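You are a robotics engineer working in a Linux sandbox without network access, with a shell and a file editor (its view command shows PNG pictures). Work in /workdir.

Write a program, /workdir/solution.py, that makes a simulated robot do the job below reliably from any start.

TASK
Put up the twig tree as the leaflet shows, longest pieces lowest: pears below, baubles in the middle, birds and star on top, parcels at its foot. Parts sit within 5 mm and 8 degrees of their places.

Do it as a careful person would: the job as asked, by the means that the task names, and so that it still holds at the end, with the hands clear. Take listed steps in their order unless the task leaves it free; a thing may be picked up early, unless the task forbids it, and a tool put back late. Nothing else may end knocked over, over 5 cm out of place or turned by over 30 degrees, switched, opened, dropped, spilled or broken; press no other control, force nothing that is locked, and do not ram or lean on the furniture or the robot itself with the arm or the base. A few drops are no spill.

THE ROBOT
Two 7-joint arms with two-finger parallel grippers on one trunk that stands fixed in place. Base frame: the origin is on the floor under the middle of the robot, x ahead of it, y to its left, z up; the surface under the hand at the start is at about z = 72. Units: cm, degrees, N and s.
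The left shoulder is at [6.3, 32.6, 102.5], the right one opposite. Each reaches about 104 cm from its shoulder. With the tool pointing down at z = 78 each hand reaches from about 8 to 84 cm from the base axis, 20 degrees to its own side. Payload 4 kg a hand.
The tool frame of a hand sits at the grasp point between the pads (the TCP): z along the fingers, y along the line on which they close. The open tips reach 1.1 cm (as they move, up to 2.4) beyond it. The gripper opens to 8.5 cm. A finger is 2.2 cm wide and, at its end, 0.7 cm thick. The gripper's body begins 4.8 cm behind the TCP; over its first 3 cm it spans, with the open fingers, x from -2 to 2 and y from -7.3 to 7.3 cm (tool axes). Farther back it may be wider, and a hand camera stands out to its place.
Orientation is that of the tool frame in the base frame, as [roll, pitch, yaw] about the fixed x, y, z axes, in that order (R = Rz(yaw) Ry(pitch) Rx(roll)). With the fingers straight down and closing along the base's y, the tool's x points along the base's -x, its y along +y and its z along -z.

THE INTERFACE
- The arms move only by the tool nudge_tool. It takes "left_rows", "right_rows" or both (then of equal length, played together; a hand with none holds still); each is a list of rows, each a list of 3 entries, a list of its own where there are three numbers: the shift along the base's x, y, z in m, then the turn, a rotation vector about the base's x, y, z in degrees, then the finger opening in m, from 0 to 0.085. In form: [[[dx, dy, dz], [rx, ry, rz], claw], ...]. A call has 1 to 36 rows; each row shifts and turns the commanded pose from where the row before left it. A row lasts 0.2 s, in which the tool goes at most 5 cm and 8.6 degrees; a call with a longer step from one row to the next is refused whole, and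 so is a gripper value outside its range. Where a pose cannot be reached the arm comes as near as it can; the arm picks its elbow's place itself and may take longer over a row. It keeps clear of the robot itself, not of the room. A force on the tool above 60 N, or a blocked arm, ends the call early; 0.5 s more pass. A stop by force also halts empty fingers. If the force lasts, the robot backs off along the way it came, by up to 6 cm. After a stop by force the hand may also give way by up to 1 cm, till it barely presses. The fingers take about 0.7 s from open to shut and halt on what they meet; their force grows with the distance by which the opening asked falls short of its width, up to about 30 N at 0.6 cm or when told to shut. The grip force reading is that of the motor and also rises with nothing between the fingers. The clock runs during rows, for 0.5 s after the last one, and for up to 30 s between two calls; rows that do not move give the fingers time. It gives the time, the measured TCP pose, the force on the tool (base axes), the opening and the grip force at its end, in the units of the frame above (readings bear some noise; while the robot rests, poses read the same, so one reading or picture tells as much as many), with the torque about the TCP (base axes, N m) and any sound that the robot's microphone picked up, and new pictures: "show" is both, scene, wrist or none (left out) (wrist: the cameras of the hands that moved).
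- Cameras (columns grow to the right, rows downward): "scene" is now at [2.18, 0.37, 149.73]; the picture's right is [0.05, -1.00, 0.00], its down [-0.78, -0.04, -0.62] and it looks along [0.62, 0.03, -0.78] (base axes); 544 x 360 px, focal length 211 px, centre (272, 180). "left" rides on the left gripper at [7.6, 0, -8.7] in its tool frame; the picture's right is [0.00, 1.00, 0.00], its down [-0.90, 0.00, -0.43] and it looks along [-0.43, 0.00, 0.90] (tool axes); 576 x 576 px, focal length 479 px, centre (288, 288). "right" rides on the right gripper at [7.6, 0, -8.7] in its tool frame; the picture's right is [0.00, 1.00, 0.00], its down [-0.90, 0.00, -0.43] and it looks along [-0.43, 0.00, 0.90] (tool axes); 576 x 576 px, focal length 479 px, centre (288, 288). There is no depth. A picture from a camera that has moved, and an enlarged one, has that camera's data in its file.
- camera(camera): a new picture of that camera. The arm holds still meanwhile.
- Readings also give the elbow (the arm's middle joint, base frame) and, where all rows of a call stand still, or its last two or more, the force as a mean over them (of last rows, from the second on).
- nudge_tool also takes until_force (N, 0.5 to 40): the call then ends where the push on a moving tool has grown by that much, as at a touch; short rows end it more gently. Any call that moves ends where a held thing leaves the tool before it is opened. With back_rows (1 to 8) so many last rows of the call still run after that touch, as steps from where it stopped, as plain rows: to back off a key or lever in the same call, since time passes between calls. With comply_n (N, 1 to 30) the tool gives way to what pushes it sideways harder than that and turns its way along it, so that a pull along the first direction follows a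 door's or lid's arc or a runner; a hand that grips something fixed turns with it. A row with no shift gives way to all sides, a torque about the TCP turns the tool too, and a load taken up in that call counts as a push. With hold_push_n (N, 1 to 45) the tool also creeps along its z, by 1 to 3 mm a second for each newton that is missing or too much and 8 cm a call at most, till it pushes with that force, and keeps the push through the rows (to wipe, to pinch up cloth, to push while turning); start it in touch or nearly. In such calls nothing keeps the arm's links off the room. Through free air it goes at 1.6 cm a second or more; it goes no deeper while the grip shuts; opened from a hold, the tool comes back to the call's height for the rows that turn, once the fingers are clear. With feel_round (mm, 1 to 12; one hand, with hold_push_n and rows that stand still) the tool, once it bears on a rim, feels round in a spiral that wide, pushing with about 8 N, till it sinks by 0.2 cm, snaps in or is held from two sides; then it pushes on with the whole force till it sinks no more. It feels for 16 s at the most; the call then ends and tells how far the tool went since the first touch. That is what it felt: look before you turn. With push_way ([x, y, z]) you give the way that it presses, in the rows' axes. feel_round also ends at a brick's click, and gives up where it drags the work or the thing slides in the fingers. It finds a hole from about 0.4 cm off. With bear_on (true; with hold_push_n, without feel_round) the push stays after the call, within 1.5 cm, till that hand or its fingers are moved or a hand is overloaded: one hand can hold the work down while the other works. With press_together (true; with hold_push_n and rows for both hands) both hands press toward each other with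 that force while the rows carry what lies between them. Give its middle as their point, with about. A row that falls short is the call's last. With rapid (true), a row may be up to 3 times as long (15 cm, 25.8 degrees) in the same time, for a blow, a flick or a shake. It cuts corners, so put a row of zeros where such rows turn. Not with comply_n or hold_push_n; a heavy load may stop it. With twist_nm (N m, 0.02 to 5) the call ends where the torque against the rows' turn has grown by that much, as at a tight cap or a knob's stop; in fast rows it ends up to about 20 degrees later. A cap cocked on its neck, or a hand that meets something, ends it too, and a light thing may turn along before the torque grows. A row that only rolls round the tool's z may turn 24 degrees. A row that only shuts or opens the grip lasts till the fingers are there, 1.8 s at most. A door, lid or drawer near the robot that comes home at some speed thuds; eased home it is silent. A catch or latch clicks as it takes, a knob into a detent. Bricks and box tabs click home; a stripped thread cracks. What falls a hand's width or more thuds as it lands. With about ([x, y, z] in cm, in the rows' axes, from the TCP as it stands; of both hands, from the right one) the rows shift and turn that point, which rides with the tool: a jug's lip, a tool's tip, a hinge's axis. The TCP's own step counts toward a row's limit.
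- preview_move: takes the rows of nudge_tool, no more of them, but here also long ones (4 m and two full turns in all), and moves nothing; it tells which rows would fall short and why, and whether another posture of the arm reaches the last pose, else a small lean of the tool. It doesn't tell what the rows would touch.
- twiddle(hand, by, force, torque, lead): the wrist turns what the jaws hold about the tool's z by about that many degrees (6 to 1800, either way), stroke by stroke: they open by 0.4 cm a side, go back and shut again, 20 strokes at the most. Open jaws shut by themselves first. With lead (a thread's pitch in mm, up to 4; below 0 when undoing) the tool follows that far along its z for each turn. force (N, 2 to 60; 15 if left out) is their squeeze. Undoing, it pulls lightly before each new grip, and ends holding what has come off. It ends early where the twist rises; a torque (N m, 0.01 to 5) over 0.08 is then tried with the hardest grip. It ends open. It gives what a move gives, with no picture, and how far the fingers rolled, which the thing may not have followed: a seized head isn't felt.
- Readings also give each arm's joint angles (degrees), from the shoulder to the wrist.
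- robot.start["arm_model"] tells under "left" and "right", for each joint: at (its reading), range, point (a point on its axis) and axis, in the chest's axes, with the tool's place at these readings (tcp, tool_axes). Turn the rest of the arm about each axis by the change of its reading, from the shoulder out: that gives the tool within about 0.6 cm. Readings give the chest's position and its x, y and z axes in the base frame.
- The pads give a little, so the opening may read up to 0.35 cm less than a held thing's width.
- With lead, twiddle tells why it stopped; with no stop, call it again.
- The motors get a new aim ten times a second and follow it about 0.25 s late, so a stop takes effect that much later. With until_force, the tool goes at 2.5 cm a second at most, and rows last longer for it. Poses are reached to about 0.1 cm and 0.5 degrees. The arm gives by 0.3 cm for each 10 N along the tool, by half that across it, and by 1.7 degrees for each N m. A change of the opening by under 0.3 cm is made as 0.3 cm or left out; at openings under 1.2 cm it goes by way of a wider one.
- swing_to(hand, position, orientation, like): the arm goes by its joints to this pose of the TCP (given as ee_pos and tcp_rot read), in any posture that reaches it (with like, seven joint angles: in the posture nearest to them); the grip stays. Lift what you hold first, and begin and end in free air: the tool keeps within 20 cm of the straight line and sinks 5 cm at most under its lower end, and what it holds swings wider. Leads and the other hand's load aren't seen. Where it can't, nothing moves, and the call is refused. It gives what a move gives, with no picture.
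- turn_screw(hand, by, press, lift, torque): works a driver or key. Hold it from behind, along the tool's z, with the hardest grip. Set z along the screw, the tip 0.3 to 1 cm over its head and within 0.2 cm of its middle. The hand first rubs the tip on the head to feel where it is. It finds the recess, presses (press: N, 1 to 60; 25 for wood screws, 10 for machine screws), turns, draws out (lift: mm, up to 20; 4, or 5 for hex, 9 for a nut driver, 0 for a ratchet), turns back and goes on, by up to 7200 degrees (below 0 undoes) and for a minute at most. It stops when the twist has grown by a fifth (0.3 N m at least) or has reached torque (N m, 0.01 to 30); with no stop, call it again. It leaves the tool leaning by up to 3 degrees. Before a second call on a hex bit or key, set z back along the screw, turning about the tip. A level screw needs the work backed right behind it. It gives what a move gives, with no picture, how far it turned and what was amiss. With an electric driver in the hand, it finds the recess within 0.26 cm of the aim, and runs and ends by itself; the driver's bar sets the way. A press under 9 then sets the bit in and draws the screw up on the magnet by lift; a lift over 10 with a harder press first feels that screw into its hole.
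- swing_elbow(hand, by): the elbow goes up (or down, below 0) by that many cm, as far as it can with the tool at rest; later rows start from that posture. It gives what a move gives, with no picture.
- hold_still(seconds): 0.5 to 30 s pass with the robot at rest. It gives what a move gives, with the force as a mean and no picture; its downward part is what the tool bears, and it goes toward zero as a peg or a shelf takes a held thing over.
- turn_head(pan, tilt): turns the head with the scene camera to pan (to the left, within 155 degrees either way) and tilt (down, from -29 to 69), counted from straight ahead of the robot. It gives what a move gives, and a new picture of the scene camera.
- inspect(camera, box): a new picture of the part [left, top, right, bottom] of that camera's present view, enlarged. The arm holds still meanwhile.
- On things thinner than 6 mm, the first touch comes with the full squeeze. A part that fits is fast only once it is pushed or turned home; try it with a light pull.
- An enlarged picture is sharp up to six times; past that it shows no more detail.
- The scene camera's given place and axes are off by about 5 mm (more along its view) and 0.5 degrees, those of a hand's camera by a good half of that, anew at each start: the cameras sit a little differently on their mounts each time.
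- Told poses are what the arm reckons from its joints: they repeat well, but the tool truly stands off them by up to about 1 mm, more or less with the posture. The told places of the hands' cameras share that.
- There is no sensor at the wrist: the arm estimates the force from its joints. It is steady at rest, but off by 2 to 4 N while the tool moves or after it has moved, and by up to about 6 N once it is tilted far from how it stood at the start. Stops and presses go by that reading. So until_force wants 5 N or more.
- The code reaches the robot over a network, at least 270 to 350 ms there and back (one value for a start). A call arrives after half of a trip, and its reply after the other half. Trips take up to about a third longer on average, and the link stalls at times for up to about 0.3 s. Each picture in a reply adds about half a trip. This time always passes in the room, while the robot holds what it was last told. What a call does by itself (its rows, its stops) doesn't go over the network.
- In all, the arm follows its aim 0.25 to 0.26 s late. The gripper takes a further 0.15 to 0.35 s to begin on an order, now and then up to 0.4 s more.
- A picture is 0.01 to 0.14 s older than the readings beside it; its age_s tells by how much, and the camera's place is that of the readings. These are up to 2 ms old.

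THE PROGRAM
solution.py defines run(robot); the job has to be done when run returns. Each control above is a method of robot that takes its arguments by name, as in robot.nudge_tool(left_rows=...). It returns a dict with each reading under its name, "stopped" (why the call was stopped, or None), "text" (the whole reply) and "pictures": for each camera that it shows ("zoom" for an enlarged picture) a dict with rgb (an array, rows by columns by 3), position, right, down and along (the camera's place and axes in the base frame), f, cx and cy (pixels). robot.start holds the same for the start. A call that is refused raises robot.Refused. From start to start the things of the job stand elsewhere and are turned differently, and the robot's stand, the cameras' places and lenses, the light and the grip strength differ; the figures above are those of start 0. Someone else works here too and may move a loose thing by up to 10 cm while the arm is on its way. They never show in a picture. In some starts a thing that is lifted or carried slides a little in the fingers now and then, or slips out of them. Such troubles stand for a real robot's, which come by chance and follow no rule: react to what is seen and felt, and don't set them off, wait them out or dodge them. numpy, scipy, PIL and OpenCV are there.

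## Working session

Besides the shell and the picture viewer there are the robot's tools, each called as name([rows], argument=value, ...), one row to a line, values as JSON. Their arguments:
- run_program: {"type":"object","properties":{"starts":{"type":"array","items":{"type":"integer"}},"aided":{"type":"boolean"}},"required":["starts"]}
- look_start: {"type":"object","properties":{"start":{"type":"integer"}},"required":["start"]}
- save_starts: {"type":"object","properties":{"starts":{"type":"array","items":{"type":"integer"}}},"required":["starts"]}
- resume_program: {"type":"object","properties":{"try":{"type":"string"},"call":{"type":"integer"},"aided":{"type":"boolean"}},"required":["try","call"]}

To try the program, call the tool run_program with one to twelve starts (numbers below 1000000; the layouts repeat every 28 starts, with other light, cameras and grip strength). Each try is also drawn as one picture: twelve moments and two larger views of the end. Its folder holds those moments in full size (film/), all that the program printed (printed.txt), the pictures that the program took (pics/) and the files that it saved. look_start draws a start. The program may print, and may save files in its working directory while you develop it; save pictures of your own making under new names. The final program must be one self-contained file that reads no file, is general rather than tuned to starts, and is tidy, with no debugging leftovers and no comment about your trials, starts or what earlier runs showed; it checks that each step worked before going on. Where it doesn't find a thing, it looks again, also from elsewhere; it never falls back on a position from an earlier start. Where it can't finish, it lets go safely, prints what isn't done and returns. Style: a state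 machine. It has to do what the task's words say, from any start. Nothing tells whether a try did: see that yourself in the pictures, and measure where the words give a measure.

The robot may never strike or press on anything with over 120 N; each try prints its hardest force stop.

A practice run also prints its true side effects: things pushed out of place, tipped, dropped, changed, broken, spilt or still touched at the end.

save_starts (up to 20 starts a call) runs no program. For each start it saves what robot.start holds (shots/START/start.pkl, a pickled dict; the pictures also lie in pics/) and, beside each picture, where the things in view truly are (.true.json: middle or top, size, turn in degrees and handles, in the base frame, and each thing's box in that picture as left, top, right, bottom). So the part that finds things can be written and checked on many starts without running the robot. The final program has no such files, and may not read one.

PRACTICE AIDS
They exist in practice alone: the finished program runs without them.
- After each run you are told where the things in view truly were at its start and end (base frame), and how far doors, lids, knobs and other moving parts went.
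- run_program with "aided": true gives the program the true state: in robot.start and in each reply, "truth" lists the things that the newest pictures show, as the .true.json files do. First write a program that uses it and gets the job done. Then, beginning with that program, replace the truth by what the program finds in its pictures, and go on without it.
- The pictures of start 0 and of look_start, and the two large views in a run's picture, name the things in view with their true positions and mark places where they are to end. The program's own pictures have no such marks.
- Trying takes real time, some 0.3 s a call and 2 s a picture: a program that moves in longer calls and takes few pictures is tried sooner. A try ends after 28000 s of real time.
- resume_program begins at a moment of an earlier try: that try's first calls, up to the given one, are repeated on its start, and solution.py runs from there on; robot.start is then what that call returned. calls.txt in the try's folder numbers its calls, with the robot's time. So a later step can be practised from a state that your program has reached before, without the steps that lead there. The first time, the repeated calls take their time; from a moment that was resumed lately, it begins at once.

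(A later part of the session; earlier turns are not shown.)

```bash
cd /workdir && cat src/d_find.py
```

```text
# ---------------------------------------------------------------------------
# Finding things: paints in the pictures, their evidence in space, and a search for each kind's pose.
# ---------------------------------------------------------------------------

SURE = 0.42
SPAN = 67  # The survey covers the table so far to either side.
TABLE_TINT = np.array([-0.1, 0.24])
# Paint, weight, then the mean and the spread of (magenta, warmth, brightness), taken against the table's.
PALETTE = [
    (PLAIN, 20, -0.005, 0.015, 0.0, 0.018, 0.03, 0.1), (PLAIN, 8, 0.02, -0.04, 0.1, 0.016, 0.032, 0.12),
    (PLAIN, 6, 0.01, 0.0, -0.3, 0.021, 0.042, 0.2), (PLAIN, 0.5, -0.01, 0.1, -0.8, 0.03, 0.08, 0.4),
    (BARK, 1.4, 0.13, -0.02, -0.3, 0.028, 0.07, 0.25), (BARK, 0.8, 0.12, 0.13, -1.0, 0.04, 0.1, 0.35),
    (GOLD, 0.3, -0.25, 0.23, 0.45, 0.09, 0.16, 0.2), (GOLD, 0.4, -0.41, 0.7, -0.28, 0.11, 0.17, 0.3),
    (GOLD, 0.4, -0.88, 1.4, -0.72, 0.2, 0.25, 0.3),
    (WHITE, 1, 0.06, -0.23, 0.6, 0.035, 0.04, 0.2), (WHITE, 1, 0.0, -0.14, -0.03, 0.045, 0.045, 0.22),
    (RED, 0.3, 1.3, 0.9, -0.63, 0.25, 0.2, 0.35), (RED, 0.3, 0.85, 0.44, 0.06, 0.2, 0.15, 0.25),
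    (BLUE, 0.2, 0.01, -0.88, 0.36, 0.08, 0.2, 0.2), (BLUE, 0.3, 0.03, -1.37, -0.69, 0.1, 0.28, 0.4),
    (PURPLE, 0.3, 1.0, -0.6, -0.2, 0.2, 0.1, 0.5),
    (GREEN, 2, -0.52, -0.19, -0.15, 0.09, 0.05, 0.2), (GREEN, 0.3, -0.4, -0.15, -0.7, 0.15, 0.08, 0.4),
    (WOOD, 2, -0.035, 0.2, 0.4, 0.025, 0.055, 0.13), (WOOD, 0.4, -0.13, 0.04, 0.44, 0.05, 0.07, 0.09),
    (WOOD, 0.5, -0.06, 0.36, -0.23, 0.03, 0.08, 0.3), (BLACK, 1, 0.07, -0.33, -0.5, 0.04, 0.05, 0.35),
]
TINT_LOW, TINT_STEP, TINT_CELLS = np.array([-1.3, -1.9, -2.2]), np.array([0.015, 0.03, 0.08]), (190, 124, 42)


@functools.cache
def paint_table():
    """The likeliest paint for each cell of the tint space."""
    axes = np.ix_(*[low + step * (np.arange(n) + 0.5) for low, step, n in zip(TINT_LOW, TINT_STEP, TINT_CELLS)])
    best, table = np.zeros(TINT_CELLS), np.zeros(TINT_CELLS, np.uint8)
    for paint, weight, *numbers in PALETTE:
        far = sum(((axis - mean) / spread) ** 2 for axis, mean, spread in zip(axes, numbers, numbers[3:]))
        odds = weight / np.prod(numbers[3:]) * (1 + far / 10) ** -6.5
        table[odds > best] = paint
        best = np.maximum(best, odds)
    return table


def tints(view):
    """Each pixel's magenta, warmth and brightness, against those of the table in the same picture."""
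    logs = np.log(cv2.GaussianBlur(view.rgb.astype(np.float32), (0, 0), 0.8) + 4)
    tint = cv2.transform(logs, np.array([[1, -2, 1], [1, 0, -1], [1 / 3, 1 / 3, 1 / 3]], np.float32))
    sample = tint[::6, ::6].reshape(-1, 3)
    sample = sample[(np.abs(sample[:, :2] - TABLE_TINT) < [0.14, 0.15]).all(1)]
    return tint - (np.median(sample, axis=0) if len(sample) > 200 else np.r_[TABLE_TINT, 4.8]).astype(np.float32)


def silhouette(view, solids, margin):
    """The pixels that these (shape, pose) cover, and so many more around them."""
    covered = np.zeros(view.rgb.shape[:2], np.uint8)
    for shape, place in solids:
        for points in (apply(place, solid) for solid in shape.solids):
            if view.local(points)[:, 2].min() > 1:
                loop = cv2.convexHull(view.project(points).astype(np.int32))
                cv2.fillConvexPoly(covered, loop, 1)
                cv2.polylines(covered, [loop], True, 1, 2 * margin + 1)
    return covered > 0


def paint_map(view, table=None, known=()):
    """The paint at each pixel; UNSEEN on the robot, beyond the table's outline and on known things."""
    cells = np.clip((tints(view) - TINT_LOW) / TINT_STEP, 0, np.subtract(TINT_CELLS, 1)).astype(np.intp)
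    paints = paint_table()[cells[..., 0], cells[..., 1], cells[..., 2]]
    paints[silhouette(view, view.masks, 4)] = UNSEEN
    racks = [(shape, place) for shape, place in known if WOOD in shape.paints]
    if racks:
        paints[(paints == WOOD) & ~silhouette(view, racks, 3)] = GOLD
    for shape, place in known:
        covered = silhouette(view, [(shape, place)], 2)
        if covered.any():
            paints[covered & np.isin(paints, list({WHITE, *shape.paints} - {PLAIN, WOOD}))] = UNSEEN
    if table is not None:
        coarse = np.stack(np.meshgrid(*[np.arange(2, n, 4) for n in view.size]), -1)
        beyond = table_margin(table, view.on_level(coarse, TABLE)) < 0
        paints[beyond.repeat(4, 0).repeat(4, 1)[:view.size[1], :view.size[0]]] = UNSEEN
    return paints


def tally(views, maps, corner, step, nx, ny):
    """How many views show each paint at each cell of a level grid."""
    counts = np.zeros((UNSEEN, ny * nx), np.float32)
    for view, paints in zip(views, maps):
        lens = np.array([[view.f, 0, view.centre[0]], [0, view.f, view.centre[1]], [0, 0, 1]])
        warp = lens @ np.column_stack([view.pose[0, :3] * step, view.pose[1, :3] * step, view.local(corner)])
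        layer = cv2.warpPerspective(paints, warp, (nx, ny), flags=cv2.INTER_NEAREST | cv2.WARP_INVERSE_MAP,
                                    borderValue=UNSEEN).ravel()
        seen = np.flatnonzero(layer != UNSEEN)
        counts[layer[seen], seen] += 1
    return counts.reshape(UNSEEN, ny, nx)


def table_outline(views):
    """The near right and far left corner of the table top, as far as the views show it."""
    def extent(lines):
        return np.median([np.flatnonzero(line)[[0, -1]] for line in lines if line.any()], axis=0).astype(int)

    corner = np.array([0, -SPAN, TABLE])
    counts = tally(views, [paint_map(view) for view in views], corner, 0.5, 260, 4 * SPAN)
    labels, count = ndimage.label(ndimage.binary_opening(counts[PLAIN] > 0.5 * counts.sum(0), np.ones((5, 5))))
    if not count:
        raise Trouble("the table is not to be seen")
    top = labels == 1 + np.bincount(labels.ravel())[1:].argmax()
    near, far = extent(top)
    return corner[:2] + 0.5 * np.column_stack([(near, far), extent(top.T[near:far])])


def table_margin(table, points):
    """How far inside the table's outline these points are."""
    return np.minimum(points[..., :2] - table[0], table[1] - points[..., :2]).min(-1)


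class Volume:
    """For each paint and each small cell of a box: how well the views agree that the cell has that paint."""

    STEP = 0.3

    def __init__(self, views, low, high, table, known=()):
        self.views, self.low, self.known = list(views), np.asarray(low, float), list(known)
        nx, ny, nz = self.cells = np.ceil((high - self.low) / self.STEP).astype(int)
        self.evidence = np.zeros((UNSEEN, nz, ny, nx), np.int8)
        self._peaks = {}
        maps = [paint_map(view, table, [thing.solid for thing in known]) for view in views]
        for k in range(nz):
            corner = self.low + k * self.STEP * EZ
            counts = tally(views, maps, corner, self.STEP, nx, ny)
            seen = counts.sum(0)
            votes = 0.8 * counts + 0.2 * seen - 1.2 * counts[PLAIN]
            votes[STEEL] = 0.7 * counts[WHITE] + 0.3 * seen
            if corner[2] > TABLE + 2.4:
                votes[BARK] -= 1.2 * counts[WOOD]
            self.evidence[:, k] = 100 * votes / (seen + 0.3)

    def peaks(self, paint, width):
        """Places where a lump of this paint, about so wide, stands out; the clearest first."""
        if (paint, width) not in self._peaks:
            size = (int(width / self.STEP) | 1,) * 2
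            smooth = np.array([cv2.blur(layer.astype(np.int16), size) for layer in self.evidence[paint]])
            smooth = (smooth[:-2] + smooth[1:-1] + smooth[2:]) // 3
            cells = np.argwhere(smooth > 25)
            cells = cells[np.argsort(-smooth[tuple(cells.T)])]
            places, found = self.low + self.STEP * (cells[:, ::-1] + EZ), []
            while len(places) and len(found) < 150:
                found.append(places[0])
                places = places[(((places - places[0]) * [1, 1, 0.5]) ** 2).sum(1) > max(width, 1.2) ** 2]
            found = np.reshape(found, (-1, 3))
            for shape, place in (thing.solid for thing in self.known):
                found = found[shape.heights(apply(inv(place), found)) > 0.2]
            self._peaks[paint, width] = found
        return self._peaks[paint, width]

    def score(self, kind, rots, origins):
        """The mean evidence at the kind's probes, for stacks of rotations and origins."""
        spots = (np.reshape(rots, (-1, 3)).astype(np.float32) @ (kind.probes.T / self.STEP)).reshape(*rots.shape[:-1], -1)
        spots += ((origins - self.low) / self.STEP + 0.5)[..., None].astype(np.float32)
        sunk = np.maximum(TABLE - self.low[2] - self.STEP * (spots[..., 2, :].min(-1) - 0.5), 0)
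        index = kind.probe_paints.astype(np.int32)
        for k in (2, 1, 0):
            index = index * int(self.cells[k]) + spots[..., k, :].clip(0, self.cells[k] - 1).astype(np.int32)
        return self.evidence.take(index).mean(-1) / 100 - 0.3 * sunk

    def guesses(self, kind, count, level=None):
        """Rough poses for things of this kind, the likeliest first; upright ones if a level is given."""
        rng, upright = np.random.default_rng(0), level is not None
        anchor, paint, width = kind.anchor
        tried = np.array([turn(EZ * yaw) for yaw in range(0, 360, 6)])
        if not upright:
            tried = all_turns(3000 if kind.shape.radius > 3 else 300)
        rots, origins = [], []
        for place in self.peaks(paint, width)[:20 * count]:
            at = place - tried @ anchor
            if upright:
                at[:, 2] = level
            best = np.argsort(-self.score(kind, tried, at))[:5]
            rots, origins = rots + list(tried[best]), origins + list(at[best])
        if not rots:
            return []
        rots, origins = np.array(rots), np.array(origins)
        freedom = np.array([1, 1, 0, 0, 0, 1] if upright else [1] * 6) * np.repeat([1, 1.5 / kind.shape.radius], 3)
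        for size in np.geomspace(0.5 * max(width, 1.0), 0.08, 10):
            steps = rng.normal(size=(32, 6)) * freedom * size * (np.arange(32) > 0)[:, None]
            new_rots = Rotation.from_rotvec(steps[:, 3:]).as_matrix() @ rots[:, None]
            new_origins = (origins + rots @ kind.shape.centre)[:, None] + steps[:, :3] - new_rots @ kind.shape.centre
            scores = self.score(kind, new_rots, new_origins)
            rows = np.argsort(-scores.max(1))[:max(20 * count, int(0.8 * len(rots)))]
            pick = rows, scores[rows].argmax(1)
            rots, origins, scores = new_rots[pick], new_origins[pick], scores[pick]
        guesses = []
        for place, score in zip(map(pose, origins, rots), scores):
            rivals = [other for other in guesses if np.linalg.norm(apply(place, anchor) - apply(other, anchor)) < 2 * width + 1]
            if score > 0.15 and len(rivals) < 3 - upright and all(kind.apart(place, other) > 1.5 for other in rivals):
                guesses.append(place)
        return guesses[:count]


@functools.cache
def all_turns(count):
    return Rotation.random(count, random_state=0).as_matrix()


def best_views(views, shape, place, count):
    """The views that show most of a shape at this pose, at the largest size."""
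    points = apply(place, shape.points[::max(1, len(shape.points) // 24)])
    shown = []
    for view in views:
        inside = view.inside(view.project(points))
        share = (inside & ~view.hidden(points)).mean() if inside.any() else 0
        shown.append(share ** 2 * view.scale(points.mean(0)))
    return [views[k] for k in np.argsort(shown)[::-1][:count] if shown[k] > 0.1 * max(shown)]


def sighting(volume, kind, place, upright, reaches):
    """A thing fitted to the volume's views from this pose on. An upright one is given more credit."""
    body = Body(kind.shape, place, best_views(volume.views, kind.shape, place, 5), UPRIGHT if upright else FREE)
    fit([body], reaches, [thing.solid for thing in volume.known])
    colour = volume.score(kind, body.pose[:3, :3], body.pose[:3, 3])
    sunk = max(TABLE - 0.2 - apply(body.pose, kind.shape.firm_points)[:, 2].min(), 0)
    thing = Thing(kind, body.pose, (body.score + 0.08 * upright - sunk) * np.sqrt(max(colour, 0)), upright)
    thing.dev = (body.score, colour)  #D
    return thing


def jolted(kind, place, upright, rng):
    """The pose, moved and turned a little at random; now and then also rolled about the thing's length."""
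    step = rng.normal(size=6) * ([1, 1, 0, 0, 0, 1] if upright else 1) * np.repeat([0.25, 12], 3)
    middle = kind.probes.mean(0)
    length = np.linalg.svd(kind.probes - middle)[2][0]
    roll = rng.uniform(-180, 180) if not upright and rng.random() < 0.5 else 0
    return shifted(place @ pose(middle, turn(roll * length)) @ pose(rot=turn(step[3:])) @ pose(-middle), step[:3])


def find(volume, wanted):
    """Things of the wanted kinds (a kind may be listed twice), the best founded first; some may be missing."""
    def chosen():
        missing, found = list(wanted), []
        for thing in sorted(seen, key=lambda thing: -thing.merit):
            if thing.kind in missing and thing.merit > 0.2 and not any(map(thing.overlaps, volume.known + found)):
                missing.remove(thing.kind)
                found.append(thing)
        return found

    seen, rng = [], np.random.default_rng(0)
    for kind in dict.fromkeys(wanted):
        standing = TABLE - kind.shape.points[:, 2].min()
        reaches = (1.5, 0.8, 0.4, 0.2) if kind.flat else (0.8, 0.5, 0.3, 0.15)
        for level in (standing,) if kind.flat else (standing, RACK_TOP, None):
            count = (2 if level else 4) * wanted.count(kind) + 2
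            seen += [sighting(volume, kind, place, bool(level), reaches) for place in volume.guesses(kind, count, level)]
    for thing in chosen():
        for k in range(0 if thing.merit > 0.7 else 3 if thing.merit > 0.55 else 18):
            upright = thing.upright and (thing.kind.flat or k % 3 == 0)
            place = jolted(thing.kind, thing.pose, upright, rng)
            seen.append(sighting(volume, thing.kind, place, upright, (0.8, 0.5, 0.3, 0.15)))
            thing = max(thing, seen[-1], key=lambda thing: thing.merit)
    DEV.seen = seen  #D
    return chosen()


def search(views, low, high, table, wanted, known):
    """Finds the wanted things in a box. What is found for sure is masked, and the rest is looked for again."""
    found, missing = [], list(wanted)
    while missing:
        more = find(Volume(views, low, high, table, known + found), missing)
        sure = [thing for thing in more if thing.merit > SURE]
        if not sure:
            return found + more
        found += sure
        for thing in sure:
            missing.remove(thing.kind)
    return found


MOUNT_SLACK = (0.4, 0.4, 0.6, 0.5, 0.5, 0.5)


def mount_by_fingers(view):
    """How a hand's camera really sits on its mount, from a view of its own fingers."""
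    view.masks, found = [], []
    for offset in itertools.product((0, -0.4, 0.4), (0, -0.4, 0.4), (0,)):
        view.pose = view.told @ pose(offset)
        fingers = Body(finger_shape(view.width), view.tool, [view], FIXED)
        fit([fingers], (0.5, 0.3, 0.2, 0.1, 0.05, 0.03), loose=[([view], MOUNT_SLACK)], count=300)
        found.append((fingers.score, view.pose))
        if fingers.score > 0.88:
            break
    score, view.pose = max(found, key=lambda pair: pair[0])
    DEV.log("fingers", score, len(found))  #D
    return inv(view.told) @ view.pose


def refine_mounts(arms, finger_views, views, things):
    """Makes the two hand cameras agree, by their own fingers and by large things that both see."""
    bodies = [Body(finger_shape(view.width), view.tool, [view], FIXED) for view in finger_views]
    for thing in things:
        sights = [best_views([v for v in views if v.hand is arm], *thing.solid, 5) for arm in arms]
        bodies.append(Body(*thing.solid, sum(sights, []), UPRIGHT))
    groups = [([v for v in finger_views + views if v.hand is arm], MOUNT_SLACK) for arm in arms]
    for arm, correction in zip(arms, fit(bodies, (0.2, 0.1, 0.06, 0.04), loose=groups, count=300)):
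        arm.mount = arm.mount @ correction
    for thing, body in zip(things, bodies[len(finger_views):]):
        thing.pose = body.pose
```

```bash
cd /workdir && cat src/e_arm.py src/f_route.py src/g_scene.py
```

```text
# ---------------------------------------------------------------------------
# The arms: kinematics, and the robot's controls.
# ---------------------------------------------------------------------------

UPPER_ARM, FOREARM, WRIST_TO_TCP = 42.08, 31.43, 30.95
JOINT_LOW = np.array([-172, -123, -172, 14, -172, 10, -171])
JOINT_HIGH = np.array([172, 123, 172, 142, 172, 114, 171])
SWIVEL = 55.0
DOWN = np.diag([-1.0, 1.0, -1.0])
CAMERA = pose((7.635, 0, -8.665), frame((-0.4302, 0, 0.9024), (-0.9024, 0, -0.4302)))


class Arm:
    """One arm with its hand and camera."""

    def __init__(self, robot, name):
        self.robot, self.name = robot, name
        self.side = 1 if name == "left" else -1
        model = robot.start["arm_model"][name]
        chest = pose(robot.start["chest position"], np.transpose(robot.start["chest axes"]))
        self.rest_joints = np.array(model["at"], float)
        self.rest_points, self.rest_axes = apply(chest, model["point"]), unit(model["axis"]) @ chest[:3, :3].T
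        self.rest_tool = chest @ pose(model["tcp"], frame(model["tool_axes"][2], model["tool_axes"][1]))
        self.skews = np.cross(np.eye(3), self.rest_axes[:, None])
        self.shoulder = self.rest_points[1]
        self.home = pose((40, 54 * self.side, 104), turn(EY * -8) @ turn(EZ * -90 * self.side) @ DOWN)
        self.mount = np.eye(4)
        self.other = self.load = self.hold = None
        self.bias, self.sightings = np.zeros(3), 0
        self.read(robot.start)
        self.agree_with(View(robot.start["pictures"][name]))
        self.opening = min(self.width, 8.5)

    def read(self, reply):
        def reading(key):
            return np.array(reply[f"{self.name}_{key}"], float)

        rot = Rotation.from_euler("xyz", reading("tcp_rot"), degrees=True).as_matrix()
        self.tool = pose(reading("ee_pos") + self.bias, rot)
        self.joints = reading("joint angles")
        self.width, self.force = float(reading("width")), reading("wrist_force")

    def agree_with(self, view):
        """Takes the tool's pose from a new picture's camera, and learns the steady offset of the readings from that."""
        tool = view.told @ inv(CAMERA)
        self.sightings += 1
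        self.bias = self.bias + (tool - self.tool)[:3, 3] / min(self.sightings, 8)
        self.tool = tool

    @property
    def load_pose(self):
        return self.tool @ inv(self.hold.tool)

    def holds_on(self):
        """Whether the fingers are still kept apart by their load."""
        return self.width > max(self.hold.width - 0.6, 0.25)

    def chain(self, joints):
        """The tool's pose, and a point on each joint's axis, and those axes."""
        change = np.radians(joints - self.rest_joints)[:, None, None]
        links = np.tile(np.eye(4), (7, 1, 1))
        links[:, :3, :3] += np.sin(change) * self.skews + (1 - np.cos(change)) * self.skews @ self.skews
        links[:, :3, 3] = self.rest_points - (links[:, :3, :3] @ self.rest_points[..., None])[..., 0]
        for k in range(1, 7):
            links[k] = links[k - 1] @ links[k]
        points = (links[:, :3, :3] @ self.rest_points[..., None])[..., 0] + links[:, :3, 3]
        return links[6] @ self.rest_tool, points, (links[:, :3, :3] @ self.rest_axes[..., None])[..., 0]

    def swivel_axes(self, wrist):
        line = unit(wrist - self.shoulder)
        up = unit(EZ - line[..., 2:] * line)
        return line, up, self.side * np.cross(up, line)

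    def swivel(self, joints):
        """How far the elbow leans outward from its highest place."""
        elbow, wrist = self.chain(joints)[1][[3, 5]]
        _, up, out = self.swivel_axes(wrist)
        return float(np.degrees(np.arctan2((elbow - self.shoulder) @ out, (elbow - self.shoulder) @ up)))

    def postures(self, tools, swivel=SWIVEL):
        """Joint angles, to a few degrees, for a stack of tool poses. Out of reach, the elbow's angle is 0."""
        def between(a, b, axis):
            return np.arctan2((np.cross(a, b) * axis).sum(-1), (a * b).sum(-1))

        tools = np.asarray(tools)
        hand = tools[..., :3, 2]
        wrist = tools[..., :3, 3] - WRIST_TO_TCP * hand
        span = np.linalg.norm(wrist - self.shoulder, axis=-1, keepdims=True).clip(12, UPPER_ARM + FOREARM - 1e-3)
        line, up, out = self.swivel_axes(wrist)
        along = (UPPER_ARM ** 2 - FOREARM ** 2 + span ** 2) / (2 * span)
        cos, sin, _ = bearing(swivel)
        upper = unit(along * line + np.sqrt(UPPER_ARM ** 2 - along ** 2) * (cos * up + sin * out))
        fore = unit(span * line - UPPER_ARM * upper)
        hinges = [unit(np.cross(a, b)) for a, b in ((EZ, upper), (upper, fore), (fore, hand))]
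        return [-self.side, 1, self.side, 1, self.side, 1, self.side] * np.degrees(np.stack([
            between(EY, hinges[0], EZ), between(EZ, upper, hinges[0]), between(hinges[0], hinges[1], upper),
            between(upper, fore, hinges[1]), between(hinges[1], hinges[2], fore), between(fore, hand, hinges[2]),
            between(hinges[2], -tools[..., :3, 1], hand)], -1))

    def ease(self, tools):
        """By how many degrees the joints stay clear of their limits over the usual range of the elbow;
        less where the wrist comes near the robot's trunk."""
        wrist = tools[..., :2, 3] - WRIST_TO_TCP * tools[..., :2, 2]
        rooms = [joint_room(self.postures(tools, SWIVEL + more)) for more in (-10, 10)]
        return np.min(rooms + [3 * (np.linalg.norm(wrist, axis=-1) - 27), 3 * (wrist[..., 0] - 14)], axis=0)

    def follow(self, joints, path):
        """The postures along a path, as the robot picks them (least joint motion); None past a limit."""
        postures = []
        for target in path:
            for share in (0.5, 1.0):
                tool, points, axes = self.chain(joints)
                jacobian = np.hstack([np.cross(axes, tool[:3, 3] - points), axes]).T
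                error = np.r_[target[:3, 3] - tool[:3, 3], cv2.Rodrigues(target[:3, :3] @ tool[:3, :3].T)[0][:, 0]]
                joints = joints + share * np.degrees(jacobian.T @ np.linalg.solve(jacobian @ jacobian.T, error))
            if joint_room(joints) < min(0, joint_room(self.joints) - 0.5):
                return None
            postures.append(joints)
        return postures

    def spine(self, tool, joints=None):
        """Points along the arm's links, from the middle of the upper arm to the back of the hand;
        in the usual posture for this pose unless another is given."""
        points = self.chain(self.postures(tool) if joints is None else joints)[1]
        corners = [points[2], points[3], apply(tool, -WRIST_TO_TCP * EZ), apply(tool, -20 * EZ)]
        return np.vstack([np.linspace(a, b, n) for a, b, n in zip(corners, corners[1:], (5, 8, 4))])

    def call(self, control, **arguments):
        try:
            reply = getattr(self.robot, control)(**arguments)
        except self.robot.Refused as refusal:
            raise Trouble(f"{control} was refused: {refusal}") from refusal
        for arm in (self, self.other):
            if f"{arm.name}_ee_pos" in reply:
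                arm.read(reply)
        return reply

    def play(self, path, start=None, **options):
        """Runs through these poses, a row each. Returns why the robot stopped early, or None."""
        poses = [self.tool if start is None else start] + list(path)
        rows = [[((b[:3, 3] - a[:3, 3]) / 100).tolist(), turn_vector(b[:3, :3] @ a[:3, :3].T).tolist(),
                 self.opening / 100] for a, b in zip(poses, poses[1:])]
        for k in range(0, len(rows), 36):
            stopped = self.call("nudge_tool", **{f"{self.name}_rows": rows[k:k + 36]}, **options)["stopped"]
            if stopped:
                return stopped
        return None

    def slide(self, target, step=2.0, **options):
        """Goes straight to a pose."""
        return self.play(glide(self.tool, target, step, min(8.0, 4 * step)), **options)

    def grip(self, opening):
        self.opening = float(np.clip(opening, 0, 8.5))
        self.play([self.tool])

    def swing(self, target):
        """Goes to a pose by its joints, to end in the usual posture."""
        self.call("swing_to", hand=self.name, position=target[:3, 3].tolist(),
                  orientation=Rotation.from_matrix(target[:3, :3]).as_euler("xyz", degrees=True).tolist(),
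                  like=self.postures(target).tolist())

    def set_elbow(self, joints):
        """Swings the elbow to where it is in this posture."""
        rise = self.chain(joints)[1][3, 2] - self.chain(self.joints)[1][3, 2]
        if abs(rise) > 1:
            self.call("swing_elbow", hand=self.name, by=float(rise))

    def masks(self):
        """This arm as (shape, pose), for what it hides in a picture."""
        elbow, wrist = self.chain(self.joints)[1][[3, 5]]
        links = [(rod(elbow, wrist, 6, 5.5, 8), BLACK), (rod(wrist, apply(self.tool, (0, 0, -20)), 5.5, 4.5, 8), BLACK)]
        return [(gripper(self.width), self.tool), (Shape(links), np.eye(4))]

    def clouds(self):
        """This arm and its load as something to keep clear of."""
        clouds = [(self.spine(self.tool, self.joints), 7.0), (apply(self.tool, gripper(np.ceil(self.width)).skin(1.2)), 0.5)]
        return clouds + [(apply(self.load_pose, self.load.kind.shape.skin(0.45)), 0.3)] if self.load else clouds

    def picture(self, target=None, radius=0.0):
        """A picture from this hand, enlarged to show `radius` around the target if one is given."""
        zoom, lens = 1, self.robot.start["pictures"][self.name]
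        size = len(lens["rgb"])
        if target is not None:
            local = apply(inv(self.tool @ CAMERA @ self.mount), target)
            zoom = max([1] + [z for z in (1.5, 2, 3, 4) if size / z > 2 * radius * lens["f"] / local[2]])
        if zoom > 1:
            side = int(size / zoom)
            corner = np.clip(size / 2 + lens["f"] * local[:2] / local[2] - side / 2, 0, size - side).astype(int)
            shot = self.call("inspect", camera=self.name, box=[*corner.tolist(), *(corner + side).tolist()])
            picture = shot["pictures"]["zoom"]
        else:
            picture = self.call("camera", camera=self.name)["pictures"][self.name]
        view = View(picture, self.mount, self)
        self.agree_with(view)
        view.masks = [(gripper(self.width), self.tool)] + self.other.masks()
        view.tool, view.width = self.tool, self.width
        DEV.view(view)  #D
        return view


def joint_room(joints):
    return np.minimum(joints - JOINT_LOW, JOINT_HIGH - joints).min(-1)


def swing_and_roll(a, b):
    """The turn from pose a to pose b: the swing of the z axis (a rotation vector), and the roll about it."""
    swing = swing_between(a[:3, 2], b[:3, 2])
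    return swing, yaw_of((turn(swing) @ a[:3, :3]).T @ b[:3, :3])


def glide(a, b, step=4.0, turn_step=8.0, laps=0):
    """Poses on the straight way from a to b, with `laps` more full turns about the tool's axis."""
    swing, roll = swing_and_roll(a, b)
    roll += 360 * laps
    shift = b[:3, 3] - a[:3, 3]
    count = int(max(np.linalg.norm(shift) / step, np.hypot(np.linalg.norm(swing), roll) / turn_step)) + 1
    return [pose(a[:3, 3] + t * shift, turn(t * swing) @ a[:3, :3] @ turn(t * roll * EZ))
            for t in np.arange(1, count + 1) / count]


# ---------------------------------------------------------------------------
# Keeping clear of things, and finding ways through the air.
# ---------------------------------------------------------------------------

AMPLE = 3.0
ROBOT_FRONT = 17.0


class Clutter:
    """What stands around, as clouds of (points, pad): each point keeps things off by its pad.
    Unless it is `free`, the table and the robot's trunk count as well."""

    def __init__(self, clouds, free=False):
        self.free = free
        self.points = np.vstack([points for points, _ in clouds]).astype(np.float32)
        self.pads = np.concatenate([np.full(len(points), pad, np.float32) for points, pad in clouds])
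        self.squares = (self.points ** 2).sum(1)

    def room(self, shape, place, table=True):
        """How far a shape at this pose stays from everything, up to AMPLE."""
        centre = apply(place, shape.centre).astype(np.float32)
        near = self.squares - 2 * self.points @ centre + centre @ centre < (shape.radius + AMPLE + self.pads) ** 2
        local, pads = apply(inv(place), self.points[near]), self.pads[near]
        near = (np.abs(local - shape.centre) - shape.half).max(1, initial=0) < AMPLE + pads
        room = (shape.heights(local[near]) - pads[near]).min(initial=AMPLE)
        if self.free:
            return float(room)
        low = apply(place, shape.firm_points).min(0)
        return float(min(room, low[0] - ROBOT_FRONT, low[2] - TABLE if table else AMPLE))

    def arm_room(self, spine):
        high = self.points[:, 2] + self.pads > spine[:, 2].min() - 6 - AMPLE
        spans = cdist(spine, self.points[high]) - self.pads[high]
        return float(min(spans.min(initial=99), spine[:, 2].min() - TABLE) - 6)

    def hand_room(self, arm, tool):
        """The room around a hand at this pose, with what it carries."""
        room = self.room(gripper(max(arm.width, arm.opening)), tool)
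        return min(room, self.room(arm.load.kind.shape, tool @ inv(arm.hold.tool))) if arm.load else room


class Router:
    """Finds a way for an arm to a goal. A route is a list of legs, each a posture to set out from and a path."""

    def __init__(self, arm, goal, clutter):
        self.arm, self.start, self.goal, self.clutter = arm, arm.tool, goal, clutter
        self.ends = [(end, max(clutter.hand_room(arm, end), -1)) for end in (arm.tool, goal)]
        self.arm_need = min(1.0, clutter.arm_room(arm.spine(arm.tool, arm.joints)) - 0.3)
        self._lines = {}

    def line(self, a, b):
        """The straight path between two poses, rolling so that the last joint keeps off its stop; None if it is blocked."""
        def clear(tool):
            need = min(room - 0.2 * abs(room) + (gap(tool, end)[0] / 14) ** 3 for end, room in self.ends)
            return self.clutter.hand_room(arm, tool) > min(need, 1.5) - 0.03

        arm, key = self.arm, a.tobytes() + b.tobytes()
        if key not in self._lines:
            rolls = arm.postures([a, b])[:, 6]
            if a is self.start:
                rolls[0] = arm.joints[6]
            laps = round((arm.side * (rolls[1] - rolls[0]) - swing_and_roll(a, b)[1]) / 360)
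            path = glide(a, b, laps=laps)
            within_reach = joint_room(arm.postures(path) * [1, 1, 1, 1, 1, 1, 0]).min() > -12
            self._lines[key] = path if within_reach and all(map(clear, glide(a, b, 2.0, 6, laps))) else None
        return self._lines[key]

    def detours(self):
        """Lists of poses to pass through, the plain ones first."""
        def raised(end, z, back):
            inward = unit((centre - end[:3, 3]) * [1, 1, 0])
            return shifted(end, back * inward + max(z - end[2, 3], 0) * EZ)

        start, goal, rng = self.start, self.goal, np.random.default_rng(0)
        centre, top = np.array([40, 30 * self.arm.side, 100]), max(start[2, 3], goal[2, 3])
        yield []
        for z, back in ((top, 0), (top + 5, 0), (top + 10, 0), (top + 5, 10), (top + 16, 5), (top + 10, 20), (106, 12)):
            first, last = raised(start, z, back), raised(goal, z, back)
            yield from ([first], [last], [first, last])
        moves = [far * way for way in [EZ, *directions(40)[:24]] for far in (7, 16)]
        firsts = [way for way in [backed(start, 8)] + [shifted(start, by) for by in moves] if self.line(start, way)]
        lasts = [way for way in [backed(goal, 8)] + [shifted(goal, by) for by in moves] if self.line(way, goal)]
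        for k in range(240 if firsts and lasts else 0):
            first, last = firsts[rng.integers(len(firsts))], lasts[rng.integers(len(lasts))]
            middle = centre + rng.uniform(-1, 1, 3) * [14, 30, 12]
            yield [[first, last], [first, pose(middle, start[:3, :3]), pose(middle, goal[:3, :3]), last],
                   [first, raised(first, *rng.uniform((95, 0), (114, 15))), raised(last, *rng.uniform((95, 0), (114, 15))), last],
                   [first, pose(middle, DOWN @ turn(EZ * rng.uniform(-180, 180))), last]][k % 4]

    def leg(self, joints, tool, path):
        """A posture at this pose from which the arm follows the path well, and the posture at its end; or None."""
        arm, ways = self.arm, []
        swivel = arm.swivel(joints)
        for wanted in (None, SWIVEL, 80, 35):
            start = joints
            if wanted and abs(wanted - swivel) > 10 and swivel > 0:
                guess = joints + wrap(arm.postures(tool, wanted) - arm.postures(tool, swivel))
                start = (arm.follow(guess, [tool] * 2) or [None])[-1]
            elif wanted:
                continue
            postures = start is not None and arm.follow(start, path)
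            passed = [(tool, start), *zip(path[::-2], postures[::-2])] if postures else []
            if passed and all(self.clutter.arm_room(arm.spine(*stance)) > self.arm_need for stance in passed):
                ways.append((max(abs(arm.swivel(q) - SWIVEL) for q in postures[::-3]), start, postures[-1]))
                if ways[-1][0] < 28:
                    break
        stray, start, end = min(ways, key=lambda way: way[0], default=(np.inf, None, None))
        return (None if start is joints else start, end) if stray < max(46, abs(swivel - SWIVEL) + 3) else None

    def legs(self, joints, tool, path):
        """The legs along a path, and the posture at its end; or None. A long path may be taken in halves."""
        leg = self.leg(joints, tool, path)
        if leg:
            return [(leg[0], path)], leg[1]
        half = len(path) // 2
        first = half > 6 and self.legs(joints, tool, path[:half])
        second = first and self.legs(first[1], path[half - 1], path[half:])
        return (first[0] + second[0], second[1]) if second else None

    def route(self, then=(), tries=None):
        """A route from whose end the arm can go on through the poses `then`; or None. Its last leg has no path."""
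        onward = [tool for a, b in zip([self.goal, *then], then) for tool in glide(a, b)] or [self.goal]
        for between in itertools.islice(self.detours(), tries):
            corners = [self.start] + [c for c in between if min(max(gap(c, end)) for end, _ in self.ends) > 0.01] + [self.goal]
            if not all(self.line(a, b) for a, b in zip(corners, corners[1:])):
                continue
            joints, route = self.arm.joints, []
            for a, b in zip(corners, corners[1:]):
                found = self.legs(joints, a, self.line(a, b))
                if not found:
                    break
                route, joints = route + found[0], found[1]
            last = found and self.leg(joints, self.goal, onward)
            if last:
                return route + [(last[0], [])]
        return None
# ---------------------------------------------------------------------------
# What is known about the table.
# ---------------------------------------------------------------------------

PARTS = [step.kind for step in leaflet_steps()[1:]]
UNSURVEYED = np.array(list(itertools.product(range(28, 108, 4), (-SPAN, SPAN), range(74, 102, 4))), float)


class Thing:
    """A thing: its kind, its pose, and how well the pictures bear that out. While it is held, its pose is stale."""

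    def __init__(self, kind, place, merit=0.0, upright=False):
        self.kind, self.pose, self.merit, self.upright = kind, place, merit, upright

    @property
    def solid(self):
        return self.kind.shape, self.pose

    @property
    def centre(self):
        return apply(self.pose, self.kind.shape.centre)

    @property
    def cloud(self):
        spacing, pad = (1.4, 0.6) if self.kind is LEAFLET else (0.7, 0.05) if self.kind.flat else (0.45, 0.05)
        return apply(self.pose, self.kind.shape.skin(spacing)), pad

    def overlaps(self, other):
        if np.linalg.norm(self.centre - other.centre) > self.kind.shape.radius + other.kind.shape.radius:
            return False
        return any((a.kind.shape.heights(apply(inv(a.pose) @ b.pose, b.kind.probes)) < 0).mean() > 0.2
                   for a, b in ((self, other), (other, self)))

    def settle(self):
        """Sets it on the table top, or down into the holder, if it seems to be about there."""
        above = apply(self.pose, self.kind.shape.firm_points)[:, 2].min() - TABLE
        if self.upright and abs(self.pose[2, 3] - RACK_TOP) < 0.25:
            self.pose = shifted(self.pose, (RACK_TOP - self.pose[2, 3]) * EZ)
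        elif above < 0.3:
            self.pose = shifted(self.pose, -above * EZ)


class Scene:
    """The things that rest on the table, and the steps with the parts that have been seated."""

    def __init__(self):
        self.table, self.things, self.steps = None, [], leaflet_steps()

    @property
    def base(self):
        return self.steps[0].part

    @property
    def tree(self):
        return [step.part for step in self.steps if step.part]

    @property
    def loose(self):
        return [thing for thing in self.things if not thing.kind.flat and thing not in self.tree]

    def add(self, things):
        for thing in things:
            thing.settle()
            self.things.append(thing)
            if thing.kind is BASE:
                self.steps[0].part = thing

    def open_steps(self):
        """The steps that may be taken next."""
        waiting = [step for step in self.steps if not step.part]
        return [step for step in waiting if step.stage == waiting[0].stage]

    def claim(self):
        """Counts the parts that are found to sit in a place as seated there."""
        for step, part in itertools.product(self.steps[1:], self.loose):
            if not step.part and step.parent.part and part.kind is step.kind and step.takes(part.pose):
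                step.part = part

    def solids(self, without=()):
        return [thing.solid for thing in self.things if thing not in without]

    def clutter(self, without=(), more=()):
        return Clutter([thing.cloud for thing in self.things if thing not in without] + [(UNSURVEYED, 0.0), *more])

    def clouds_to_come(self, stage):
        """The parts that are not yet on the tree, but will be before this stage is over."""
        return [Thing(step.kind, step.place).cloud for step in self.steps if not step.part and step.stage <= stage]

    def move_tree(self, motion):
        for part in self.tree:
            part.pose = motion @ part.pose
```

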